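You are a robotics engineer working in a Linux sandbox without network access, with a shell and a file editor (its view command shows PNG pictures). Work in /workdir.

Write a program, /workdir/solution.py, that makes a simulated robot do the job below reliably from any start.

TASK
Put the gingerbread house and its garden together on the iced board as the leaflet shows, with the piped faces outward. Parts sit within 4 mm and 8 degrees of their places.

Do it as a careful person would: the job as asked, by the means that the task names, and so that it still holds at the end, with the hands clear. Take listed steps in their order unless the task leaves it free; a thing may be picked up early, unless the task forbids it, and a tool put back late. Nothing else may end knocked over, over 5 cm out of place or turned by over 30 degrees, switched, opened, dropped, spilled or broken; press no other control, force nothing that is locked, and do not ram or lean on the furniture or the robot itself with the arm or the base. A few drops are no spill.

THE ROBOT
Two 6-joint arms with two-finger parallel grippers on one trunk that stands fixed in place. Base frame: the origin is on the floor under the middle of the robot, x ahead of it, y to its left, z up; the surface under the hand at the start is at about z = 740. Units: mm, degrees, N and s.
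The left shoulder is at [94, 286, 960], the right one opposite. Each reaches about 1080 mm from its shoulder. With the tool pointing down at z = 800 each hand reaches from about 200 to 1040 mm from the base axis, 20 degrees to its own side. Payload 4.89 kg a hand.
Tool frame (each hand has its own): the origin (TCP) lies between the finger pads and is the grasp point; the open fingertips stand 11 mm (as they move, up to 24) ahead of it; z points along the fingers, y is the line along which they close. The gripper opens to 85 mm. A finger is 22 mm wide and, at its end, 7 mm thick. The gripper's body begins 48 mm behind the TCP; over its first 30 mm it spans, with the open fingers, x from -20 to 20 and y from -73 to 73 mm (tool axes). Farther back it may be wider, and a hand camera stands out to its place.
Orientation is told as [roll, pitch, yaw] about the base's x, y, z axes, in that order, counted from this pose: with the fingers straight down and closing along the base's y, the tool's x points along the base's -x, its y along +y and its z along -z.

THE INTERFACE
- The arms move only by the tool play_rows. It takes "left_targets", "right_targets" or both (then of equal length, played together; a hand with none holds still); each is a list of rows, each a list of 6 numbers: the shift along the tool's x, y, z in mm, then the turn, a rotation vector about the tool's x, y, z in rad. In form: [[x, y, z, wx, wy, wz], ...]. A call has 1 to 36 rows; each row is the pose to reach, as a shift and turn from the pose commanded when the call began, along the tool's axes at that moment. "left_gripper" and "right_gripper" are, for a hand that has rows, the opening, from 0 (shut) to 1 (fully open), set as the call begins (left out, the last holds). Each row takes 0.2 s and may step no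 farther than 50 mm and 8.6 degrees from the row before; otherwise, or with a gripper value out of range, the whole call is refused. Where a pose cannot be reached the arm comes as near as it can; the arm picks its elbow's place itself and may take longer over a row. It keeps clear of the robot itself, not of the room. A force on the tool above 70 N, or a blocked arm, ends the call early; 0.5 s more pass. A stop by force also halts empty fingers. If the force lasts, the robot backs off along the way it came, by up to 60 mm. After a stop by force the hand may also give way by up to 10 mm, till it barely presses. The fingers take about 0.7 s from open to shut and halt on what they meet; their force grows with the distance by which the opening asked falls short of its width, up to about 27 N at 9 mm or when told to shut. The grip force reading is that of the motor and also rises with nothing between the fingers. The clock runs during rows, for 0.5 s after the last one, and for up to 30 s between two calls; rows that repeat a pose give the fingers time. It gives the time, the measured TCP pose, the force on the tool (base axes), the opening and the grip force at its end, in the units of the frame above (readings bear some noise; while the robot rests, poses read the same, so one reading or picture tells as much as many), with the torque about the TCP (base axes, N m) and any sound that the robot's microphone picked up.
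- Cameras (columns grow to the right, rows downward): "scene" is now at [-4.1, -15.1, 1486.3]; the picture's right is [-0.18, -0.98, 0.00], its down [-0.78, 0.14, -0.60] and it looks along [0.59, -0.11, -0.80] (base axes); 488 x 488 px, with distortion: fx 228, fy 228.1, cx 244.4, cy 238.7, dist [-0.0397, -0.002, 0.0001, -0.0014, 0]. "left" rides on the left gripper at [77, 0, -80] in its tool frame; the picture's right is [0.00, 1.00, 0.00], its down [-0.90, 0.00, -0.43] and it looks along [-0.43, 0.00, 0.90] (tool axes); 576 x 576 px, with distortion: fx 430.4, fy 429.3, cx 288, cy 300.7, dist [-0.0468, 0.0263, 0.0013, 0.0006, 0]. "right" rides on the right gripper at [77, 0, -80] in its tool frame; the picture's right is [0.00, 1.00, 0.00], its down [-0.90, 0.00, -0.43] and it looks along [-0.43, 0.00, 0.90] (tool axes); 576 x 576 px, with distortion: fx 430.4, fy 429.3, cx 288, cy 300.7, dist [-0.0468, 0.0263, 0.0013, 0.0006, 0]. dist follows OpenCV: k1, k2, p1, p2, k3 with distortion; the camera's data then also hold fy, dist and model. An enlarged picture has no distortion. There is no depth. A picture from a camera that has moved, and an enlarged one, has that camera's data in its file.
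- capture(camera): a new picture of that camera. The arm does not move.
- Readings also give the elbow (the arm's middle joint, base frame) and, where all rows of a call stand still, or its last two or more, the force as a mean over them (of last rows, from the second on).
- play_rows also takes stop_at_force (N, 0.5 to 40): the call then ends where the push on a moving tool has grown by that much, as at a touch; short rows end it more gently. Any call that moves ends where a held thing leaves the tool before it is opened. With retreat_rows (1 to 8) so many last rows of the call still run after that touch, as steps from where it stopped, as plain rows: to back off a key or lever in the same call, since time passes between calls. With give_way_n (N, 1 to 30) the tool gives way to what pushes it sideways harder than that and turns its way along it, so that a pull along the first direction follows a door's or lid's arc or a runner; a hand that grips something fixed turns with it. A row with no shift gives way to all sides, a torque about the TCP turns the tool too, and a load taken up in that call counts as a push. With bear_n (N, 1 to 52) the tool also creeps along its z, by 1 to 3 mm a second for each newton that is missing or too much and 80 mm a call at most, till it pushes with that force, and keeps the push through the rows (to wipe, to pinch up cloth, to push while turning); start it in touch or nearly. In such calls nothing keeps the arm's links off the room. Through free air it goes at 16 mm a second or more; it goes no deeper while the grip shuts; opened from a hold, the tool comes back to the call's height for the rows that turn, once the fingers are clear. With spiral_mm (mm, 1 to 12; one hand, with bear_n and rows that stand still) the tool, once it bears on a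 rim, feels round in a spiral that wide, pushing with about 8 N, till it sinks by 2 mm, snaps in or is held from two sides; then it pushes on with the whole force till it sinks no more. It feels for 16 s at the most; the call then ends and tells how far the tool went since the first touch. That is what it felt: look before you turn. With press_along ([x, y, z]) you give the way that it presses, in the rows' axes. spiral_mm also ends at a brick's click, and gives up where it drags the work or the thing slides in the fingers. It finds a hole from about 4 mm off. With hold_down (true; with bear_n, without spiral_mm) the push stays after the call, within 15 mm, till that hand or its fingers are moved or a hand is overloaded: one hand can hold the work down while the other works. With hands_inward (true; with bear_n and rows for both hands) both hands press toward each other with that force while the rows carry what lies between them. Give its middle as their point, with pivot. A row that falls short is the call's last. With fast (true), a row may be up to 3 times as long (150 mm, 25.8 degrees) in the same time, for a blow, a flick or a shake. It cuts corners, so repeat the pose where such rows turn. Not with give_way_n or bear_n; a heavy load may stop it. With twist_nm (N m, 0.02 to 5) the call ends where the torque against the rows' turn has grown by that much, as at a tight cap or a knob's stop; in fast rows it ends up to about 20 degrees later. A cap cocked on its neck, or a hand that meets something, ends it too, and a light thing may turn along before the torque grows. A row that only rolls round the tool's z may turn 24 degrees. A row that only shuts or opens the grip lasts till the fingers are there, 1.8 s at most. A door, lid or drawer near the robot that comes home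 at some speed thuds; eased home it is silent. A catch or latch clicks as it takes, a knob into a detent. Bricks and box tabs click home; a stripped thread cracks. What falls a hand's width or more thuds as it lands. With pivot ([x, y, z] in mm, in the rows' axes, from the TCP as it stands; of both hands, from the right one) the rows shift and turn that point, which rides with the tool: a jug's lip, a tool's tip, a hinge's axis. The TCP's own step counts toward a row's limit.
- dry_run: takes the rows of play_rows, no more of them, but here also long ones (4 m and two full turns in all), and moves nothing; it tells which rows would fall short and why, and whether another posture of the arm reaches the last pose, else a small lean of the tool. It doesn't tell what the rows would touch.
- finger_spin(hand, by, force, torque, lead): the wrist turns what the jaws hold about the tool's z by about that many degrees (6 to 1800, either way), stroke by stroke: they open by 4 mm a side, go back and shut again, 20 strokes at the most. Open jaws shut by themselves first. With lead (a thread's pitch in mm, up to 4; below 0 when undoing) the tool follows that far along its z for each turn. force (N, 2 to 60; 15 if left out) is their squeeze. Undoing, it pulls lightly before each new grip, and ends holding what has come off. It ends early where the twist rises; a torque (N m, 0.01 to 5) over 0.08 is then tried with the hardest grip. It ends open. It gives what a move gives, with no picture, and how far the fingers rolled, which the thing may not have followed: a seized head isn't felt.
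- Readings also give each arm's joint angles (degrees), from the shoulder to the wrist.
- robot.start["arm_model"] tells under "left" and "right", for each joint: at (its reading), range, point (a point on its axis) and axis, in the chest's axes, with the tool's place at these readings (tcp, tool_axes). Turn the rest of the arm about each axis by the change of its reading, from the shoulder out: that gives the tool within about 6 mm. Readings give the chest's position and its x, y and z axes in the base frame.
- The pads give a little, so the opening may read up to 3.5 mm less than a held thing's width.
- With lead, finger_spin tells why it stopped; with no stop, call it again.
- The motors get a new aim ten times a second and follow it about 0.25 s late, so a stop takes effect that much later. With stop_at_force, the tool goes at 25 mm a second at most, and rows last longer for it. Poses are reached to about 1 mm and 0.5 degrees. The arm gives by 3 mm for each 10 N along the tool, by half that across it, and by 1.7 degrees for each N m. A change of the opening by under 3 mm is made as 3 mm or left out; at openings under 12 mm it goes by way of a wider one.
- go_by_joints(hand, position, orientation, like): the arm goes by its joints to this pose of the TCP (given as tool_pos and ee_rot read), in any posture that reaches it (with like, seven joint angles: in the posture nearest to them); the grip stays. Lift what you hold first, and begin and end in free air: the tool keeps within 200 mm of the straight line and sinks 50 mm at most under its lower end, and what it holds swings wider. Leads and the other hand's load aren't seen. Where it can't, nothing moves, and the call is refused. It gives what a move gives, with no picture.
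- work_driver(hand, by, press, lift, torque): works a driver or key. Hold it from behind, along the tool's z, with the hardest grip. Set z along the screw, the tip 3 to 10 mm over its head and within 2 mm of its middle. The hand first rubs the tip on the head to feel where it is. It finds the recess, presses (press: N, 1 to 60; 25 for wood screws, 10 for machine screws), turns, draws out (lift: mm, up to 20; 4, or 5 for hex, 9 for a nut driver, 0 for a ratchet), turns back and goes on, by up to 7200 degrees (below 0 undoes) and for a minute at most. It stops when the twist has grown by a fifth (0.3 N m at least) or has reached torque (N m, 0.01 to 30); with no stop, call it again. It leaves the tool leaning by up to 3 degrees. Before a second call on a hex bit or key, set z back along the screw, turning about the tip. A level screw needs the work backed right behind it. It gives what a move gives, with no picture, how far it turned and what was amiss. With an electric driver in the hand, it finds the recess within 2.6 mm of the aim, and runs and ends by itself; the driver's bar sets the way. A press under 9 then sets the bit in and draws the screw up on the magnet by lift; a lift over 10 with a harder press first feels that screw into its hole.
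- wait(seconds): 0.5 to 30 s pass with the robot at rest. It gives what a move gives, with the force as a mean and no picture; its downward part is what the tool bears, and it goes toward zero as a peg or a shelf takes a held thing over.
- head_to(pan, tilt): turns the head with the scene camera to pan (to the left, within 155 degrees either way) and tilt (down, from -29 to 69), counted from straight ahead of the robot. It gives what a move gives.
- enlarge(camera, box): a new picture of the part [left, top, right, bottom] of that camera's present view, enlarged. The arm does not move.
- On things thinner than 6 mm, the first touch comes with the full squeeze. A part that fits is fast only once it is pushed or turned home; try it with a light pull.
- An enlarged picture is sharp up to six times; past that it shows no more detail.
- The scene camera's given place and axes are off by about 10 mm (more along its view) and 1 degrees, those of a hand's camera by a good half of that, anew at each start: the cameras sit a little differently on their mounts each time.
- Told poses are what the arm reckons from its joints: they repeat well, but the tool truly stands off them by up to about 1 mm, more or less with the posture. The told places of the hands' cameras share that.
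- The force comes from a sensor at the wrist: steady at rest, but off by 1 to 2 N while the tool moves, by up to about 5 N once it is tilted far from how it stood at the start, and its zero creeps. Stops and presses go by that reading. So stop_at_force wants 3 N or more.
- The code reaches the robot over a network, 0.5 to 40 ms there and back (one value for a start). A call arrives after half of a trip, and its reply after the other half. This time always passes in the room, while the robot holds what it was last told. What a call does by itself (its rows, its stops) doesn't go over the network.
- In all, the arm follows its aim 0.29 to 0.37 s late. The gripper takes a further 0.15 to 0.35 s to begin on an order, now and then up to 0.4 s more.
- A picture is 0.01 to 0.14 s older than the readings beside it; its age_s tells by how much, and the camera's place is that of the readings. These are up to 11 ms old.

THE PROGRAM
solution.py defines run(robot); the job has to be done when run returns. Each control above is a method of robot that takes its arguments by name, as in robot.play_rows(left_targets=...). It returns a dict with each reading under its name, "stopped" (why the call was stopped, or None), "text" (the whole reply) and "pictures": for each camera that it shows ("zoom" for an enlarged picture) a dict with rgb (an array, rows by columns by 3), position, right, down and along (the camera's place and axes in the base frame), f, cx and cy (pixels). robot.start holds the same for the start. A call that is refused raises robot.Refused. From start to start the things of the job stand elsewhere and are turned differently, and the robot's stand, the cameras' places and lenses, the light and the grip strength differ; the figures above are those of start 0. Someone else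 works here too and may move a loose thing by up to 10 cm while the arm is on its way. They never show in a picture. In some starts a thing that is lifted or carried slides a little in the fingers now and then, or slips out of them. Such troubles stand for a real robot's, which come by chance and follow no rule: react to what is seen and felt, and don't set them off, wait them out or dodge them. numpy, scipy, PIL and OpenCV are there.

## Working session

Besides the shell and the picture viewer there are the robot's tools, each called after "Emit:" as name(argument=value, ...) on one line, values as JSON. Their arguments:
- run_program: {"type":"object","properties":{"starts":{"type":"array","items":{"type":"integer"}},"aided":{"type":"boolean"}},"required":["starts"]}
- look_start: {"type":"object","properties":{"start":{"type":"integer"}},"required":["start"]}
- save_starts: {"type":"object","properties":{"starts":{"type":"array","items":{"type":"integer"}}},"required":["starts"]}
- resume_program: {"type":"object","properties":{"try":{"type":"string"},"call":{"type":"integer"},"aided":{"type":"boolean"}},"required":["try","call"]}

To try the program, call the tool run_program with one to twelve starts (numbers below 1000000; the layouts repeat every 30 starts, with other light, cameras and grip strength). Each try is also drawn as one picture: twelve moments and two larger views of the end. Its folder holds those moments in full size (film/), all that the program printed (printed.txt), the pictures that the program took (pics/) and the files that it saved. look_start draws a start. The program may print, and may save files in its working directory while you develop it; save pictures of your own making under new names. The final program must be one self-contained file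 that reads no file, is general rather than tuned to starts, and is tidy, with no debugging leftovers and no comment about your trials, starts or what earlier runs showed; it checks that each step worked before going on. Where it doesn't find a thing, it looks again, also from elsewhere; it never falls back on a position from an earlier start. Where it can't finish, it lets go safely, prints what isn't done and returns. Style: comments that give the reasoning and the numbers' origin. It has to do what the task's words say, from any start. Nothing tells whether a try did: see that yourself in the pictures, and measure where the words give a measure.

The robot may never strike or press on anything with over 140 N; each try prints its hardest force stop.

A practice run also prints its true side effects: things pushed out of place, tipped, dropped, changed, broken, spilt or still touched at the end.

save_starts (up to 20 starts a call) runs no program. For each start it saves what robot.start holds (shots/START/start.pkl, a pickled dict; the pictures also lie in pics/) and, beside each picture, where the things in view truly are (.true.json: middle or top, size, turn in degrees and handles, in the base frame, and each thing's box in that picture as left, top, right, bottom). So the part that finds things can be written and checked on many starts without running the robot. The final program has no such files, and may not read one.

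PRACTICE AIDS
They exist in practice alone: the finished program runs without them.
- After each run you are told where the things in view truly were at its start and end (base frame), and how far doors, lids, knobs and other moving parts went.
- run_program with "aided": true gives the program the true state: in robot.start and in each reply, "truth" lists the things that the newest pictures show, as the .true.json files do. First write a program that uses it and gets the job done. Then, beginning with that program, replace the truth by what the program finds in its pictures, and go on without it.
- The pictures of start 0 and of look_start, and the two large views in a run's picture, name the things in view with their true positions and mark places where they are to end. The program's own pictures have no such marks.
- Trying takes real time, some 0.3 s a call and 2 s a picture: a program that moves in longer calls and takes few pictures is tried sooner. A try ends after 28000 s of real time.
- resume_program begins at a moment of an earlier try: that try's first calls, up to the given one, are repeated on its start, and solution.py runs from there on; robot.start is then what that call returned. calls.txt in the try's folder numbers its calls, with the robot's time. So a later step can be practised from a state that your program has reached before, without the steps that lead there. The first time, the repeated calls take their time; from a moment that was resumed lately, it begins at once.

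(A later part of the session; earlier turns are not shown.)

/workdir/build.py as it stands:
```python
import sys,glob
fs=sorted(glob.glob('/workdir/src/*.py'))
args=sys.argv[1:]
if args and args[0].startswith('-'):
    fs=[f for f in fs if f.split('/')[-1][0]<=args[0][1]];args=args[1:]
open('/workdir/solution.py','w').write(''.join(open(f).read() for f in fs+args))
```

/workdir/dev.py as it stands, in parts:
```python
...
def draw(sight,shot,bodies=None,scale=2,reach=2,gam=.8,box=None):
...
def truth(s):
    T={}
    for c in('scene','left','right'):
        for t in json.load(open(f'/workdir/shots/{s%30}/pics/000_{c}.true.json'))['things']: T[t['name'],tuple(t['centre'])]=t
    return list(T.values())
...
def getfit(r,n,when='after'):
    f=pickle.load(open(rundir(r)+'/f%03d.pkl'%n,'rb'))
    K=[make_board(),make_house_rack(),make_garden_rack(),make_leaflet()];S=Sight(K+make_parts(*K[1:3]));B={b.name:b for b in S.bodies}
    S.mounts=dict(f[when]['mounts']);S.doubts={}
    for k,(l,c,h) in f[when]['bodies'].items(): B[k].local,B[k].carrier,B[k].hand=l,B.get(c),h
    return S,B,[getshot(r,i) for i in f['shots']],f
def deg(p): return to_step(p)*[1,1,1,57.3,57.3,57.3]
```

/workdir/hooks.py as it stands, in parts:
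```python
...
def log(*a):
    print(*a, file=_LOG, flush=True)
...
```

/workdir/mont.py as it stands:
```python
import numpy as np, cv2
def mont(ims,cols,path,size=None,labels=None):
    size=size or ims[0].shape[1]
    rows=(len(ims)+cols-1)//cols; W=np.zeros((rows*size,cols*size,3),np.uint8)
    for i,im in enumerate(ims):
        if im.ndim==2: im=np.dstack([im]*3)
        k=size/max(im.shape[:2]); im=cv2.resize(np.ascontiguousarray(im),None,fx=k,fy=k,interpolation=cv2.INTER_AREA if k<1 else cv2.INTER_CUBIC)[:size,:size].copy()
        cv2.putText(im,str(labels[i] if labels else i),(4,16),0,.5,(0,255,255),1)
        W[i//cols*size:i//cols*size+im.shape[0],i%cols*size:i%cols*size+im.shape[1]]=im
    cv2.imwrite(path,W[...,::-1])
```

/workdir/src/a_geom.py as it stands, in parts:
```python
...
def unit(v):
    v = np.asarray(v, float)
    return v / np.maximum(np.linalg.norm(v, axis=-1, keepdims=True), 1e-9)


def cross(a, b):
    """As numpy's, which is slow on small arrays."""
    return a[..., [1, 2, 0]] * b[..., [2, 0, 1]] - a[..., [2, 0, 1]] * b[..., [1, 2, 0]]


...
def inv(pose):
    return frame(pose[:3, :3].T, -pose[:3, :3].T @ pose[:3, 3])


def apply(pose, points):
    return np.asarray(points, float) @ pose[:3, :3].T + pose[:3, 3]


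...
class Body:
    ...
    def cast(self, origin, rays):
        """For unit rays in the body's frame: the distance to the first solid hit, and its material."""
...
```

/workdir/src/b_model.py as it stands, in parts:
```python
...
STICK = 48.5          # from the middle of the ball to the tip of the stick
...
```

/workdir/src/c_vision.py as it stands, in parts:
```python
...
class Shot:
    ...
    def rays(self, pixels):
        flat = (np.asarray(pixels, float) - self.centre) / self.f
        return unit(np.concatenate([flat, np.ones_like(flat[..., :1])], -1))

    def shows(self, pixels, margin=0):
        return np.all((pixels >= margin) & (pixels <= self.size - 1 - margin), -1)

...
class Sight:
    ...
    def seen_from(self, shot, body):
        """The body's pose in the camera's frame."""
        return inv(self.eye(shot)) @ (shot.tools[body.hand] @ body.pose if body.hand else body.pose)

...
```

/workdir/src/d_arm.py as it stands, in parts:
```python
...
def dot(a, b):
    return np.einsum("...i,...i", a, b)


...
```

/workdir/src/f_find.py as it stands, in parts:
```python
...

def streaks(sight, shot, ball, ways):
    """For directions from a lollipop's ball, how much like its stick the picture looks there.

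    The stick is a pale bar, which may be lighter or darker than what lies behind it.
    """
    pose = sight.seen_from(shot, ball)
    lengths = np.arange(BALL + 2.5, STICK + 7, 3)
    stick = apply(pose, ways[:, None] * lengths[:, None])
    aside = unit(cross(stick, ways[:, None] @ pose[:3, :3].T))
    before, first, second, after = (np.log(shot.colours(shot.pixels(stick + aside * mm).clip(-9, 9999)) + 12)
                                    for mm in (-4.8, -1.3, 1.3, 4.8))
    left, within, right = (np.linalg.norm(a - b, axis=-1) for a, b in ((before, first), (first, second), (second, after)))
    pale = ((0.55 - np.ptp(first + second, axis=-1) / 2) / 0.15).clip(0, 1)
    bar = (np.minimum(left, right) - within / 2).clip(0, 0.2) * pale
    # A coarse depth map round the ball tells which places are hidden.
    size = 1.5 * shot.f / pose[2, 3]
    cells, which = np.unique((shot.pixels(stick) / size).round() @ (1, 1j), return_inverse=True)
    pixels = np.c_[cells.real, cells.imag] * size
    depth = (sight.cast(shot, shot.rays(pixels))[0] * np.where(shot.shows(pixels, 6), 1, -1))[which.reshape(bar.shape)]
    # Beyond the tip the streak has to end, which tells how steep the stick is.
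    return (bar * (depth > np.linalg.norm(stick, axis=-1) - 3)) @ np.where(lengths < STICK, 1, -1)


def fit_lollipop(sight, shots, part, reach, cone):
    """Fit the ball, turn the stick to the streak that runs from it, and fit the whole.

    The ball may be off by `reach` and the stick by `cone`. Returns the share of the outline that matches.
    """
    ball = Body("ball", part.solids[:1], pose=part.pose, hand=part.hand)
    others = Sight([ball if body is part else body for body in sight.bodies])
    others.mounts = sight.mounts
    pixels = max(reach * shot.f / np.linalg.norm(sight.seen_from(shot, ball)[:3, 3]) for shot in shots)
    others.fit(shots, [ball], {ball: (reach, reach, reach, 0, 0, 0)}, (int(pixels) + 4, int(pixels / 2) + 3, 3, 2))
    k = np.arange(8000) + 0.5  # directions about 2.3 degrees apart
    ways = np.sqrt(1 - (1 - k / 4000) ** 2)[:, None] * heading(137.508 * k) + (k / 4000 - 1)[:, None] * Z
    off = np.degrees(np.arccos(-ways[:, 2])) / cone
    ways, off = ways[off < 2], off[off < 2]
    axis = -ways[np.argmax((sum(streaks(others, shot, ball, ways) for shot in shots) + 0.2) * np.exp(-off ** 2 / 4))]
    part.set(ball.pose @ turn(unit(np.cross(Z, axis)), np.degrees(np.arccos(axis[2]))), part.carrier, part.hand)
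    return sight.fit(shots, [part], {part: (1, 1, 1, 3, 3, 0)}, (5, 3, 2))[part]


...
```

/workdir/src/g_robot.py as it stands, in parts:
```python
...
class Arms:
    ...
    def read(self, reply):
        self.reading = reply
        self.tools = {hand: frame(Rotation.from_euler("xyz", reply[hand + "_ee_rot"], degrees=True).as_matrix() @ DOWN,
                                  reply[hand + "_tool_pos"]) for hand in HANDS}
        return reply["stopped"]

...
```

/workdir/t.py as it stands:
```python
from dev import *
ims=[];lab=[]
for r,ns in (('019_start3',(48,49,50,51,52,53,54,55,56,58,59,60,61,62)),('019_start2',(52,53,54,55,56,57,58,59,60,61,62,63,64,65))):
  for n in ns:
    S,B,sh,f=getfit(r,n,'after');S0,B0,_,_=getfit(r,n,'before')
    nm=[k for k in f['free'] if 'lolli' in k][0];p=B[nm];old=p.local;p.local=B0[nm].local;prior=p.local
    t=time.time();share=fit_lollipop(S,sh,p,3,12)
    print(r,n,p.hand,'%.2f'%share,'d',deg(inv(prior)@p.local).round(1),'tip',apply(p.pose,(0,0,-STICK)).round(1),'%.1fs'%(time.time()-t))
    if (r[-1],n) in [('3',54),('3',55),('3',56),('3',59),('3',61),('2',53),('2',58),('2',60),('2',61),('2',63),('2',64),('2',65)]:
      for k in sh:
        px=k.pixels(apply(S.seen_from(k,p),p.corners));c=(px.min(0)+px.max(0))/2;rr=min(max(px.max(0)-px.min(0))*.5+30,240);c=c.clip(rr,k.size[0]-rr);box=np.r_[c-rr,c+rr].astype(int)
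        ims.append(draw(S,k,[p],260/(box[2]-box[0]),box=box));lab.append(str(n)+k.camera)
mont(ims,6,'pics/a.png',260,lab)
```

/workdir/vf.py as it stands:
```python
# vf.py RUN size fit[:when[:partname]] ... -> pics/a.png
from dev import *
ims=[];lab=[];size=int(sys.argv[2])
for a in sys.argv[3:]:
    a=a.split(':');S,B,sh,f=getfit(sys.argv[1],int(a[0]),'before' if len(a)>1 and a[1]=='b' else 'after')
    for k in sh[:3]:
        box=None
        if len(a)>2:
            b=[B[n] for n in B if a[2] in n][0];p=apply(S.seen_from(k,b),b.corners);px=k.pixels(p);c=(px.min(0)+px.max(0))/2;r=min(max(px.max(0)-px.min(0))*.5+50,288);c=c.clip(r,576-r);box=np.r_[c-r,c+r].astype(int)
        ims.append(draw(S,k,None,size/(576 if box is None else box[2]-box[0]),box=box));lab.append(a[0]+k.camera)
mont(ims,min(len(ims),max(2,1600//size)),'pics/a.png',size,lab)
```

View /workdir/pics/a.png

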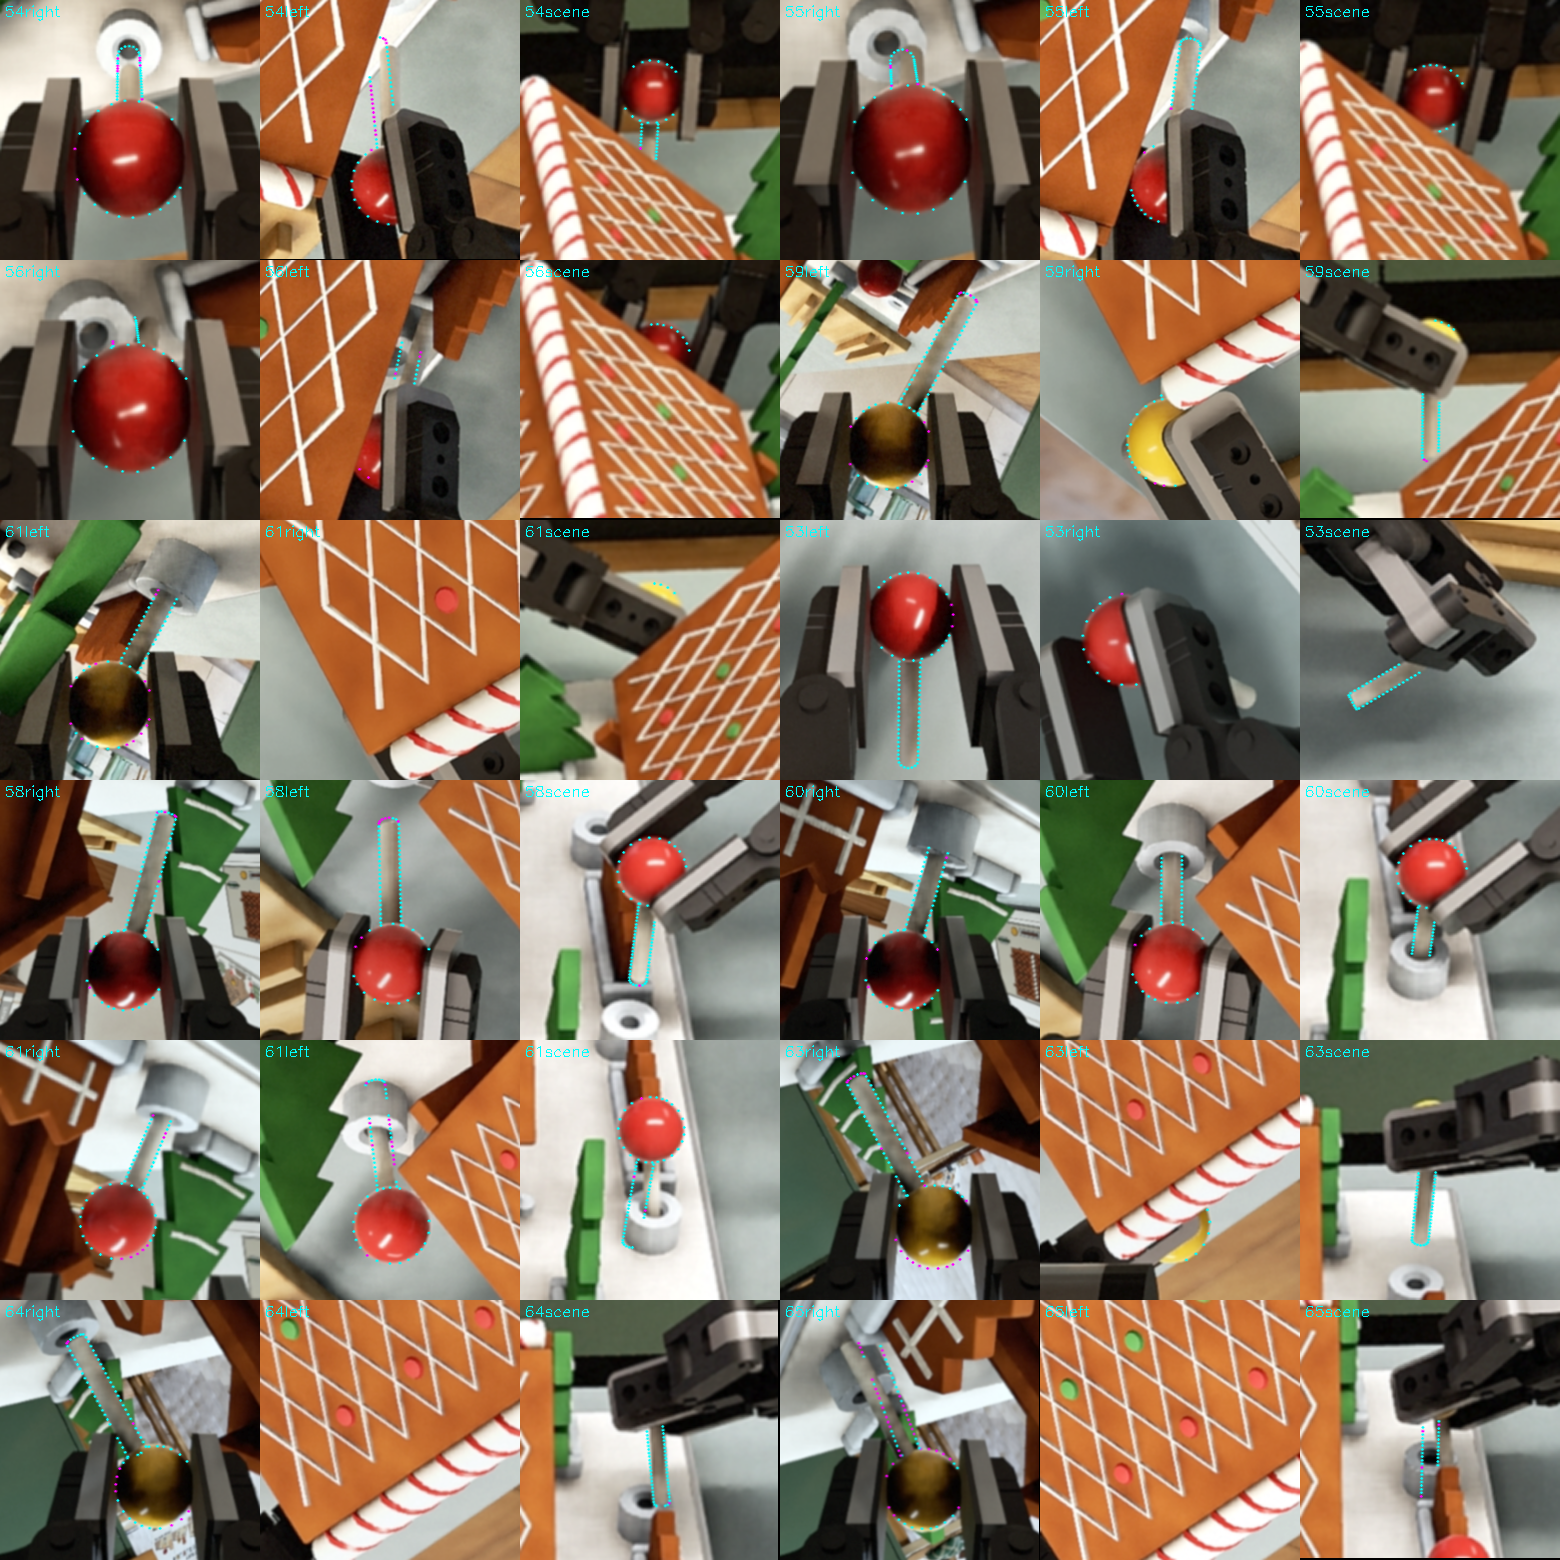

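```bash
cd /workdir; python3 - <<'E'
import re
p='/workdir/src/f_find.py';s=open(p).read()
a=s.index('def streaks');b=s.index('def fit_lollipop')
s=s[:a]+'''def streaks(sight, shot, ball, ways):
    """For directions from a lollipop's ball, how much like its stick the picture looks there.

    The stick is a pale, even bar that ends at the right length. It may be lighter or darker than what lies
    behind it. Where it would be in view and isn't, that counts against the direction.
    """
    def colours(points):
        return np.log(shot.colours(shot.pixels(points).clip(-9, 9999)) + 12)

    def step(a, b):
        return np.linalg.norm(a - b, axis=-1)

    pose = sight.seen_from(shot, ball)
    along = ways[:, None] @ pose[:3, :3].T
    ray = unit(pose[:3, 3] + along * STICK)
    aside = unit(cross(ray, along))
    onward = cross(aside, ray)
    whole = along * STICK + onward * (3 * np.abs(dot(along, ray))[..., None] - 1.4)  # to just inside the tip's outline
    stick = pose[:3, 3] + whole * np.linspace(0.3, 1, 12)[:, None]
    before, first, second, after = (colours(stick + aside * mm) for mm in (-4.8, -1.3, 1.3, 4.8))
    inner = (first + second) / 2
    pale = ((0.55 - np.ptp(inner, axis=-1)) / 0.15).clip(0, 1)
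    score = (np.minimum(step(before, first), step(second, after)) - step(first, second) / 2).clip(0, 0.2) * pale - 0.05
    # A coarse depth map round the ball tells which places are hidden.
    size = 1.5 * shot.f / pose[2, 3]
    cells, which = np.unique((shot.pixels(stick) / size).round() @ (1, 1j), return_inverse=True)
    pixels = np.c_[cells.real, cells.imag] * size
    depth = np.where(shot.shows(pixels, 6), sight.cast(shot, shot.rays(pixels))[0], 0)[which.reshape(score.shape)]
    seen = depth > np.linalg.norm(stick, axis=-1) - 1.5
    score[:, 2:] -= (step(inner[:, 2:], inner[:, 1:-1]) - 0.2).clip(0, 0.3) * seen[:, 1:-1] * seen[:, :-2]
    score[:, -1:] += 2 * step(inner[:, -1:], colours(stick[:, -1:] + onward * 2.8)).clip(0, 0.2) * (score[:, -1:] > 0)
    return np.sum(score * seen, 1)


'''+s[b:]
s=s.replace("axis = -ways[np.argmax((sum(streaks(others, shot, ball, ways) for shot in shots) + 0.2) * np.exp(-off ** 2 / 4))]","axis = -ways[np.argmax(sum(streaks(others, shot, ball, ways) for shot in shots) - off ** 2 / 2)]")
open(p,'w').write(s)
E
export OMP_NUM_THREADS=1 OPENBLAS_NUM_THREADS=1; python3 t.py
```

```text
019_start3 48 None 0.93 d [-0.8 -0.7 -2.   0.2  2.2 -0. ] tip [775.2 339.  741.3] 0.1s
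019_start3 49 left 0.90 d [ 1.9  0.6 -0.  -0.7 -0.6  0. ] tip [36.7 -0.4 43.3] 0.1s
019_start3 50 left 0.91 d [ 0.3 -0.   0.  -0.2  0.3  0. ] tip [36.7 -0.2 43.1] 0.1s
019_start3 51 left 0.89 d [ 0.8 -0.2 -0.1  0.   2.5  0. ] tip [36.2 -0.1 44.2] 0.1s
019_start3 52 None 0.92 d [-1.7 -0.8 -0.3  0.5 -2.   0. ] tip [805.4 156.8 748.6] 0.1s
019_start3 53 None 0.98 d [ 1.6 -0.1  0.6  1.1  0.4  0. ] tip [807.9 156.1 749.3] 0.1s
019_start3 54 right 0.95 d [ 1.4  0.5 -0.4 -0.1  0.4  0. ] tip [-10.6   0.4  58. ] 0.1s
019_start3 55 right 0.99 d [-0.5  0.2  0.6  7.2 -3.1  0.2] tip [-10.5   0.3  57.7] 0.1s
019_start3 56 right 0.96 d [ 0.3  0.5 -1.3 19.  -4.9  0.1] tip [-14.2   4.8  58.5] 0.1s
019_start3 58 None 0.99 d [ 0.8 -1.2 -0.5  0.1  1.6  0. ] tip [606.5 237.7 740.8] 0.1s
019_start3 59 left 0.87 d [ 2.4  0.4  0.7  1.2 -1.6 -0. ] tip [29.  22.4 45.9] 0.1s
019_start3 60 left 0.87 d [ 0.4 -0.4 -0.1  0.6  0.5 -0. ] tip [26.6 22.2 48.8] 0.1s
019_start3 61 left 0.85 d [-0.2 -0.   0.2  0.3  0.1  0. ] tip [28.4 22.3 46.7] 0.1s
019_start3 62 None 0.93 d [ 0.6 -0.2  0.2  0.2  5.5  0.1] tip [821.2 -38.6 754.6] 0.1s
019_start2 52 None 0.86 d [-0.4  0.1  1.1 -0.1  0.7 -0. ] tip [955.8 165.7 741.9] 0.1s
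019_start2 53 left 0.97 d [-1.  -0.7  0.6 -0.3  0.9  0. ] tip [-52.1  -1.2  12.3] 0.1s
019_start2 54 left 0.96 d [-0.5 -0.1 -0.2 -4.4  5.6 -0. ] tip [-52.5  -1.1  12.6] 0.1s
019_start2 55 left 0.97 d [-0.1 -0.   0.1 -0.  -0.2 -0. ] tip [-52.3  -1.1  12.5] 0.1s
019_start2 56 None 0.92 d [-1.1  0.2 -0.1 -0.1  0.2 -0. ] tip [575.7 211.8 742. ] 0.1s
019_start2 57 None 0.95 d [-0.6 -0.3 -1.7 -0.4 -0.8 -0. ] tip [575.8 213.1 743. ] 0.0s
019_start2 58 right 0.89 d [ 0.6 -0.5  0.   0.1  0.6  0. ] tip [35.9 13.1 41.6] 0.1s
019_start2 59 right 0.91 d [-0.1  0.3  0.2  2.3 -2.9  0. ] tip [35.8 13.  41.4] 0.1s
019_start2 60 right 0.97 d [-0.2  0.2  0.2  1.2 -0.8  0. ] tip [34.7 14.  42.7] 0.1s
019_start2 61 None 0.92 d [-2.3  5.3 -0.8 -7.7 -2.7 -0.1] tip [ 802.  -175.4  755.8] 0.1s
019_start2 62 None 0.82 d [-0.3  0.5 -1.3 -0.2  1.2 -0. ] tip [857.8  80.8 751.8] 0.1s
019_start2 63 right 0.89 d [ 0.5 -1.2  0.1 -0.2  0.2  0. ] tip [ 31.  -22.7  41.1] 0.1s
019_start2 64 right 0.91 d [ -2.9  -0.2   0.2  -0.7 -13.4  -0. ] tip [ 31.7 -22.9  40.6] 0.1s
019_start2 65 right 0.68 d [-1.9  0.6 -0.6 11.6 -7.2 -0.1] tip [ 20.9 -31.6  45. ] 0.1s
```

View /workdir/pics/a.png

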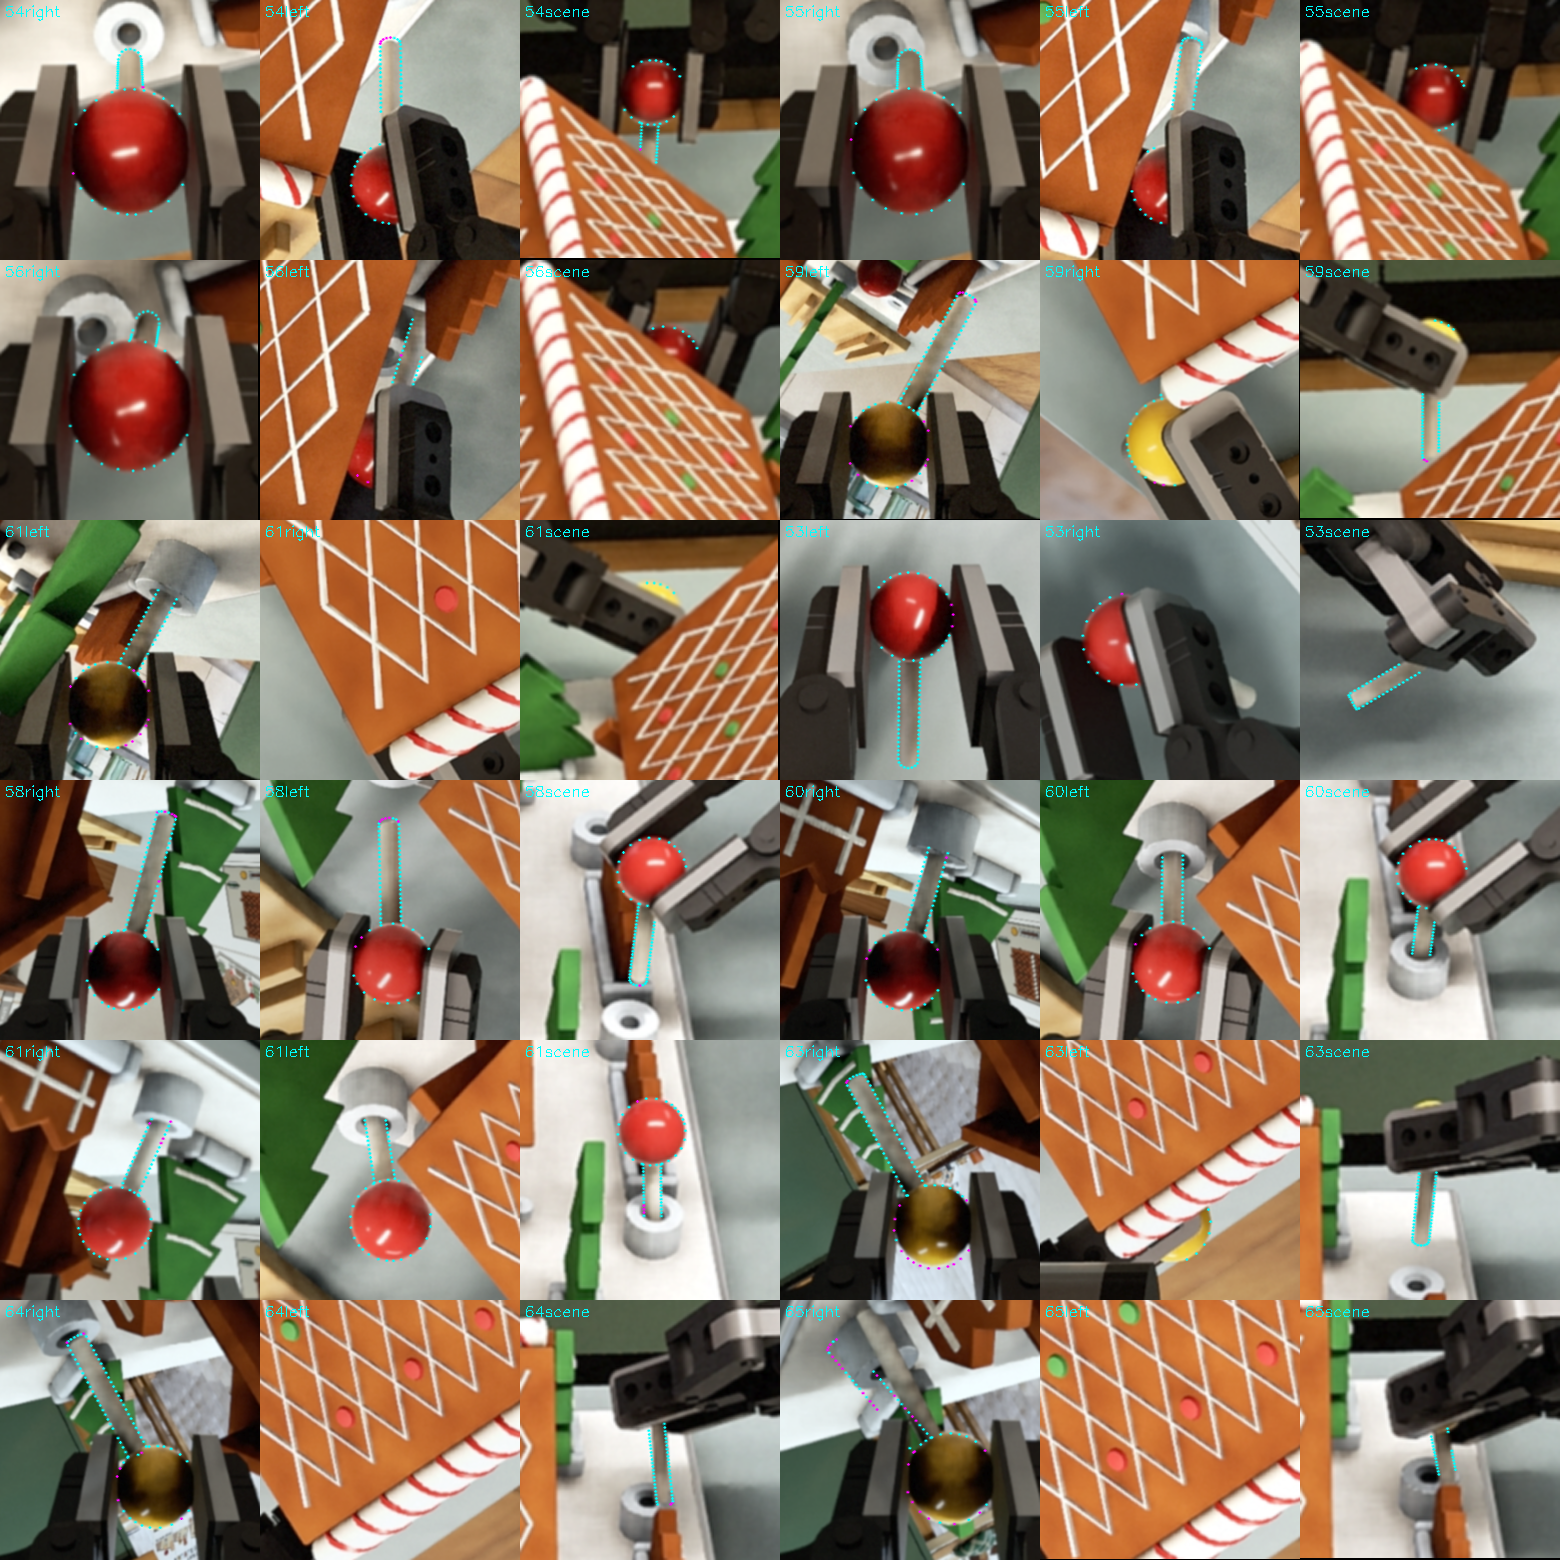

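```bash
cd /workdir; cat > t.py <<'E'
from dev import *
ims=[];lab=[]
for r,ns in (('019_start3',(59,60,61)),):
  last=None
  for n in ns:
    S,B,sh,f=getfit(r,n,'after');S0,B0,_,_=getfit(r,n,'before')
    nm=[k for k in f['free'] if 'lolli' in k][0];p=B[nm];old=p.local;p.local=B0[nm].local if last is None else last;prior=p.local
    t=time.time();share=fit_lollipop(S,sh,p,3,12);last=p.local
    print(r,n,p.hand,'%.2f'%share,'d',deg(inv(prior)@p.local).round(1),'tip',apply(p.pose,(0,0,-STICK)).round(1),'%.1fs'%(time.time()-t))
    for k in sh[::2]:
        px=k.pixels(apply(S.seen_from(k,p),p.corners));c=(px.min(0)+px.max(0))/2;rr=min(max(px.max(0)-px.min(0))*.5+30,240);c=c.clip(rr,k.size[0]-rr);box=np.r_[c-rr,c+rr].astype(int)
        ims.append(draw(S,k,[p],500/(box[2]-box[0]),box=box));lab.append(str(n)+k.camera)
mont(ims,3,'pics/a.png',500,lab)
E
export OMP_NUM_THREADS=1 OPENBLAS_NUM_THREADS=1; python3 t.py
```

```text
019_start3 59 left 0.87 d [ 2.4  0.4  0.7  1.2 -1.6 -0. ] tip [29.  22.4 45.9] 0.1s
019_start3 60 left 0.83 d [-0.   0.1  0.2 -0.3 -0.5  0. ] tip [29.  22.4 45.4] 0.1s
019_start3 61 left 0.83 d [-0.2  0.1 -0.1 -0.1  0.1  0. ] tip [28.9 22.5 45.7] 0.1s
```

View /workdir/pics/a.png

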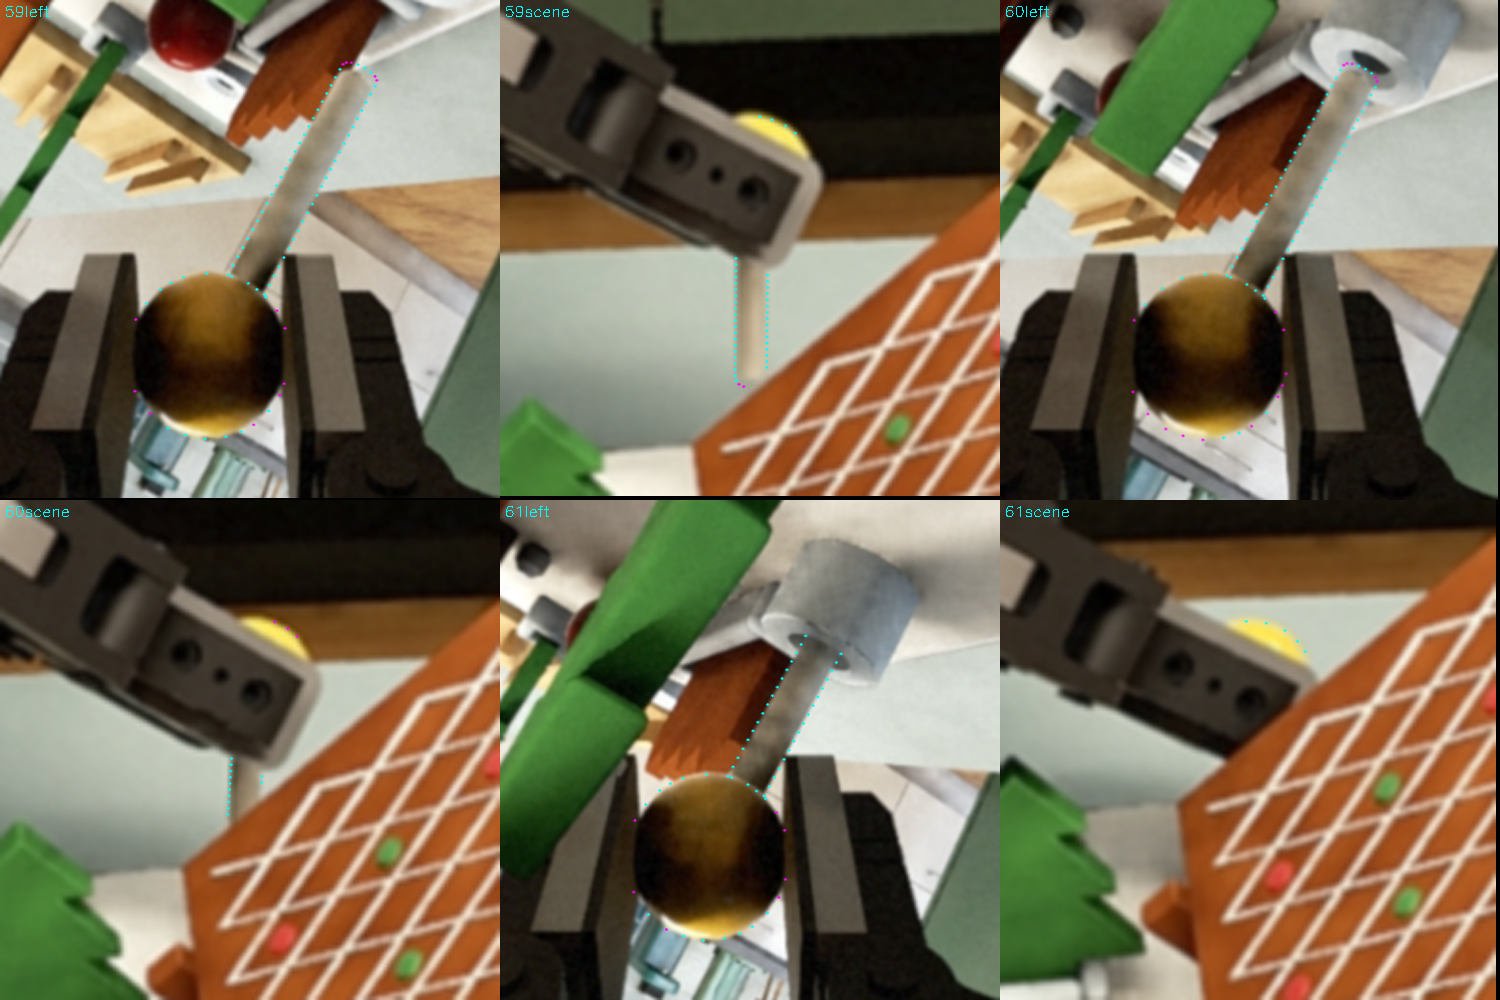

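```bash
cd /workdir; tail -22 runs/019_start0/log.txt; tail -12 runs/019_start1/log.txt; tail -14 runs/019_start0/calls.txt | cut -c1-220; cat runs/019_start0/printed.txt | tail -20; ls runs/019_start0/film
```

```text
take call 364 fence ('left', 'last', 'tilt 8/8')
   fit 43 [129, 130, 131] garden rack [ 0.9 -0.8  0.1  0.   0.  -0.1] 0.96; fence [ 0.  -0.1 -0.  -1.5  0.  -0.3] 0.90;
MISHAP call 375 the left hand holds nothing of the expected width
, in run
    try: _run(_Count(robot))
         ~~~~^^^^^^^^^^^^^^^
  File "solution.py", line 1414, in run
    job.bring(part)
    ~~~~~~~~~^^^^^^
  File "solution.py", line 1406, in bring
    self.take(part, move)
    ~~~~~~~~~^^^^^^^^^^^^
  File "solution.py", line 1457, in g
    r = f(self, *a, **k)
  File "solution.py", line 1336, in take
    self.check_grip(hand, grasp)
    ~~~~~~~~~~~~~~~^^^^^^^^^^^^^
  File "solution.py", line 1344, in check_grip
    raise Mishap(f"the {hand} hand holds nothing of the expected width")
<run_path>.Mishap: the left hand holds nothing of the expected width

real 785s
    self.take(part, move)
    ~~~~~~~~~^^^^^^^^^^^^
  File "solution.py", line 1457, in g
    r = f(self, *a, **k)
  File "solution.py", line 1336, in take
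    self.check_grip(hand, grasp)
    ~~~~~~~~~~~~~~~^^^^^^^^^^^^^
  File "solution.py", line 1344, in check_grip
    raise Mishap(f"the {hand} hand holds nothing of the expected width")
<run_path>.Mishap: the right hand holds nothing of the expected width

real 724s
362 533.6 s capture
363 533.6 s enlarge
364 533.6 s enlarge
365 538.0 s play_rows
366 543.0 s play_rows
367 543.0 s capture
368 543.0 s enlarge
369 543.0 s enlarge
370 544.4 s play_rows
371 546.9 s play_rows
372 547.9 s play_rows
373 548.9 s play_rows
374 549.9 s play_rows
375 552.0 s play_rows
the expected width")
<run_path>.Mishap: the left hand holds nothing of the expected width

00_0s.png
01_26s.png
02_54s.png
03_90s.png
04_127s.png
05_157s.png
06_186s.png
07_233s.png
08_297s.png
09_376s.png
10_467s.png
11_552s.png
```

```bash
cd /workdir; cat > exp6.py <<'E'


def run(robot):
    def jaws(mm):
        r = robot.play_rows(left_targets=[[0.0]*6]*6, left_gripper=mm/85)
        print(mm, r['left_gripper_width'], r['left_grip_force'], r['left_ft_force'], r['stopped'], r.get('sound'))
        return r
    robot.capture(camera='left')
    for mm in (57, 56, 55, 54):
        jaws(mm); robot.capture(camera='left'); jaws(64)
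E
python3 build.py exp6.py
```

```text
(no output)
```

Emit:
resume_program(try="019_start0", call=374)

```text
start 0: the program ran to its end; ended at 567 s after 13 calls; force stops 0; side effects: none; picture: runs/020_start0/film.png
truly, at the start (base frame, mm): iced cake board middle [709.0, -69.0, 755.0], turned 101.0 degrees; gingerbread wall middle [814.0, -331.0, 785.0], turned 114.0 degrees; door gable middle [704.0, -379.0, 812.0], turned 114.0 degrees; gingerbread roof middle [659.0, 254.0, 797.0], turned 91.0 degrees; gingerbread wall middle [759.0, -355.0, 785.0], turned 114.0 degrees; window gable middle [649.0, -403.0, 812.0], turned 114.0 degrees; gingerbread roof middle [599.0, 253.0, 797.0], turned 91.0 degrees; tall tree biscuit middle [721.0, 185.0, 794.0], turned 91.0 degrees; short tree biscuit middle [718.0, 325.0, 780.0], turned 91.0 degrees; red lollipop middle [533.0, 270.0, 748.0], turned 9.0 degrees; yellow lollipop middle [899.0, 149.0, 748.0], turned -58.0 degrees; candy stick middle [834.0, 257.0, 765.0], turned 91.0 degrees; leaflet middle [392.0, -126.0, 873.0], turned 94.0 degrees; biscuit rack middle [732.0, -367.0, 751.0], turned 114.0 degrees; biscuit rack middle [719.0, 255.0, 752.0], turned 91.0 degrees
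truly, at the end (base frame, mm): iced cake board middle [708.0, -70.0, 755.0], turned 101.0 degrees; gingerbread wall middle [672.0, -36.0, 791.0], turned -170.0 degrees; door gable middle [719.0, -69.0, 818.0], turned 100.0 degrees; gingerbread roof middle [675.0, -40.0, 849.0], turned -170.0 degrees; gingerbread wall middle [688.0, -115.0, 791.0], turned 11.0 degrees; window gable middle [641.0, -83.0, 818.0], turned -79.0 degrees; gingerbread roof middle [687.0, -111.0, 849.0], turned 10.0 degrees; tall tree biscuit middle [776.0, -157.0, 800.0], turned 101.0 degrees; short tree biscuit middle [738.0, 37.0, 786.0], turned 100.0 degrees; gingerbread fence middle [719.0, 256.0, 768.0], turned 91.0 degrees; red lollipop middle [533.0, 270.0, 748.0], turned 9.0 degrees; yellow lollipop middle [899.0, 149.0, 748.0], turned -58.0 degrees; candy stick middle [680.0, -76.0, 887.0], turned -170.0 degrees; biscuit rack middle [719.0, 255.0, 752.0], turned 91.0 degrees
57 56.8 0.1 [0.1, 0.5, 0.5] None None
64 64.0 0.0 [0.1, 0.9, 0.3] None None
56 56.0 0.2 [0.1, 0.9, 0.5] None None
64 64.0 0.0 [0.0, 0.8, 0.3] None None
55 55.5 0.8 [0.1, 0.9, 0.6] None None
64 64.5 0.0 [0.0, 0.7, 0.3] None None
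54 55.2 1.8 [-0.1, 0.7, 0.8] None None
64 64.0 0.0 [0.2, 0.7, 0.4] None None
```

```bash
cd /workdir; sed -i 's/(57, 56, 55, 54)/(53, 52, 51)/' exp6.py; python3 build.py exp6.py
```

```text
(no output)
```

Emit:
resume_program(try="019_start0", call=374)

```text
start 0: the program ran to its end; ended at 563 s after 10 calls; force stops 0; side effects: none; picture: runs/021_start0/film.png
truly, at the start (base frame, mm): iced cake board middle [709.0, -69.0, 755.0], turned 101.0 degrees; gingerbread wall middle [814.0, -331.0, 785.0], turned 114.0 degrees; door gable middle [704.0, -379.0, 812.0], turned 114.0 degrees; gingerbread roof middle [659.0, 254.0, 797.0], turned 91.0 degrees; gingerbread wall middle [759.0, -355.0, 785.0], turned 114.0 degrees; window gable middle [649.0, -403.0, 812.0], turned 114.0 degrees; gingerbread roof middle [599.0, 253.0, 797.0], turned 91.0 degrees; tall tree biscuit middle [721.0, 185.0, 794.0], turned 91.0 degrees; short tree biscuit middle [718.0, 325.0, 780.0], turned 91.0 degrees; red lollipop middle [533.0, 270.0, 748.0], turned 9.0 degrees; yellow lollipop middle [899.0, 149.0, 748.0], turned -58.0 degrees; candy stick middle [834.0, 257.0, 765.0], turned 91.0 degrees; leaflet middle [392.0, -126.0, 873.0], turned 94.0 degrees; biscuit rack middle [732.0, -367.0, 751.0], turned 114.0 degrees; biscuit rack middle [719.0, 255.0, 752.0], turned 91.0 degrees
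truly, at the end (base frame, mm): iced cake board middle [708.0, -70.0, 755.0], turned 101.0 degrees; gingerbread wall middle [672.0, -36.0, 791.0], turned -170.0 degrees; door gable middle [719.0, -69.0, 818.0], turned 100.0 degrees; gingerbread roof middle [675.0, -40.0, 849.0], turned -170.0 degrees; gingerbread wall middle [688.0, -115.0, 791.0], turned 11.0 degrees; window gable middle [641.0, -83.0, 818.0], turned -79.0 degrees; gingerbread roof middle [687.0, -111.0, 849.0], turned 10.0 degrees; tall tree biscuit middle [776.0, -157.0, 800.0], turned 101.0 degrees; short tree biscuit middle [738.0, 37.0, 786.0], turned 100.0 degrees; gingerbread fence middle [719.0, 256.0, 768.0], turned 91.0 degrees; red lollipop middle [533.0, 270.0, 748.0], turned 9.0 degrees; yellow lollipop middle [899.0, 149.0, 748.0], turned -58.0 degrees; candy stick middle [680.0, -76.0, 887.0], turned -170.0 degrees; biscuit rack middle [719.0, 255.0, 752.0], turned 91.0 degrees
53 54.5 3.9 [0.2, 0.7, 1.2] None None
64 64.0 0.2 [0.1, 1.2, 0.7] None None
52 54.0 4.2 [0.0, 1.3, 1.0] None None
64 64.0 0.0 [0.2, 1.0, 0.8] None None
51 53.5 5.9 [0.3, 1.2, 1.9] None None
64 64.5 0.2 [0.1, 1.1, 0.8] None None
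```

```bash
cd /workdir
export OMP_NUM_THREADS=1 OPENBLAS_NUM_THREADS=1; cat > t.py <<'E'
from dev import *
import collections
c=collections.Counter()
for s in range(30):
    for n in {t['name'] for t in truth(s)}: c[n]+=1
print(c)
E
python3 t.py; grep -h -B3 "=> off" runs/019_start2/log.txt | grep -A1 "fit.*roof" | cut -c1-200; grep -h "=> off" runs/019_start*/log.txt
```

```text
Counter({'window gable': 30, 'biscuit rack': 30, 'gingerbread roof': 30, 'yellow lollipop': 30, 'tall tree biscuit': 30, 'iced cake board': 30, 'door gable': 30, 'short tree biscuit': 30, 'gingerbread wall': 30, 'candy stick': 30, 'leaflet': 29, 'red lollipop': 28, 'gingerbread fence': 25})
   fit 23 [69, 70, 71] right roof [-0.2  1.1 -0.6  1.3 -0.1  0.4] 0.44; board [-1.6 -1.9 -0.   0.   0.  -0. ] 0.72;
   fit 24 [72, 73, 74] right roof [ 0.1  0.1  0.1 -0.4 -0.1  0.8] 0.51; board [ 0.4  0.4  0.1  0.   0.  -0.1] 0.72;
   fit 25 [75, 76, 77] board [-0.5 -0.1  0.2  0.   0.   0. ] 0.79; right roof [ 1.3  5.4  0.4  2.7 -0.4  0.5] 0.66;
   => off [ 1.28  5.38  0.41  2.73 -0.37  0.47]
--
   fit 27 [81, 82, 83] left roof [-0.2 -0.5 -0.3  0.3  0.4  0.3] 0.81; board [ 0.   2.5 -0.2  0.   0.   0.2] 0.76;
   fit 28 [84, 85, 86] left roof [ 0.1  0.1 -0.  -0.  -0.   0.1] 0.79; board [-0.3  0.2 -0.4  0.   0.   0. ] 0.71;
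   fit 29 [87, 88, 89] board [ 0.7  0.2 -0.5  0.   0.  -0.1] 0.76; left roof [-1.1 -0.4 -0.  -0.3 -0.3 -0.3] 0.92;
   => off [-1.13 -0.4  -0.02 -0.29 -0.26 -0.3 ]
   => off [-0.08 -0.24  0.12  0.39  0.02  0.18]
   => off [-0.59  0.26  0.03 -1.02 -0.05 -0.13]
   => off [-0.69 -1.02  0.88 -0.54 -0.1   0.21]
   => off [-0.41  0.09  1.6   0.02 -0.13 -0.03]
   => off [-2.41  0.79  1.16 -0.04  0.45 -0.39]
   => off [ 0.02  0.82  0.34 -0.09  0.48 -0.6 ]
   => off [-0.91 -0.02  1.27 -0.   -0.03 -0.66]
   => off [ 0.4   0.9   0.84  0.27 -0.37  0.51]
   => off [ 1.02  1.02 -0.39  0.84  0.25 -0.5 ]
   => off [ 1.27 -1.05 -0.32 -0.36 -0.25  0.58]
   => off [-0.04 -0.03 -0.17 -0.41  0.16  0.69]
   => off [-0.04  0.41  0.4  -0.59  0.09  0.3 ]
   => off [ 0.91  1.47  0.16  0.95 -0.16  0.06]
   => off [-0.33  1.1   1.    0.43 -0.05 -0.01]
   => off [-0.86 -0.1   0.58 -0.05 -0.04  0.26]
   => off [-0.66  0.73  1.52 -0.   -0.25  0.05]
   => off [ 0.17  1.23 -0.33  0.07 -0.03 -0.27]
   => off [ 0.02  0.63 -0.36 -0.72  0.26  0.84]
   => off [-0.06 -0.15 -0.41 -0.7   0.05 -0.18]
   => off [ 0.36  0.24 -0.35  1.    0.14  0.06]
   => off [-0.18 -0.05 -0.21 -0.13  0.09  0.24]
   => off [ 1.21 -0.59  0.3   0.03  0.02  0.33]
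   => off [ 1.28  5.38  0.41  2.73 -0.37  0.47]
   => off [-1.13 -0.4  -0.02 -0.29 -0.26 -0.3 ]
   => off [-1.81  1.26  0.96 -0.    0.46  0.12]
   => off [ 0.46  0.71 -0.55 -0.02 -0.47 -0.38]
   => off [-0.61  0.77  0.06 -0.34  0.03  0.6 ]
   => off [-0.48  0.84 -0.44  1.85 -0.04  0.19]
   => off [  3.27   3.52  -0.03  -9.69   8.61 -59.77]
   => off [   3.28   -1.99   -0.37    8.26   12.61 -134.31]
   => off [ 0.67 -0.92  0.68  0.22 -0.11  0.28]
   => off [-0.7   2.26 -0.16  0.96  0.08  0.25]
   => off [ 0.08 -0.24  0.41 -0.71  0.03 -0.2 ]
   => off [-1.07 -1.46  0.9   0.37  0.11  0.26]
   => off [ 0.59  1.01  0.92 -0.3  -0.3   0.21]
   => off [ 0.92  1.2   0.89 -0.32  0.24 -0.  ]
   => off [ 0.62 -0.09  1.47 -0.   -0.02 -0.12]
   => off [ 0.61 -0.24 -0.18  0.46  0.03  0.62]
   => off [ 0.25  0.14  0.12 -0.7   0.16 -0.47]
   => off [ 0.72  1.41  0.23  3.24  0.01 -0.45]
   => off [   0.19    0.36   -0.81   -8.19   -3.4  -104.76]
   => off [ 0.61 -0.46 -0.16 -0.18  3.09 14.76]
```

```bash
cd /workdir; export OMP_NUM_THREADS=1 OPENBLAS_NUM_THREADS=1; python3 vf.py 019_start2 500 "23:a:right roof" "24:a:right roof" "25:a:right roof"
```

```text
(no output)
```

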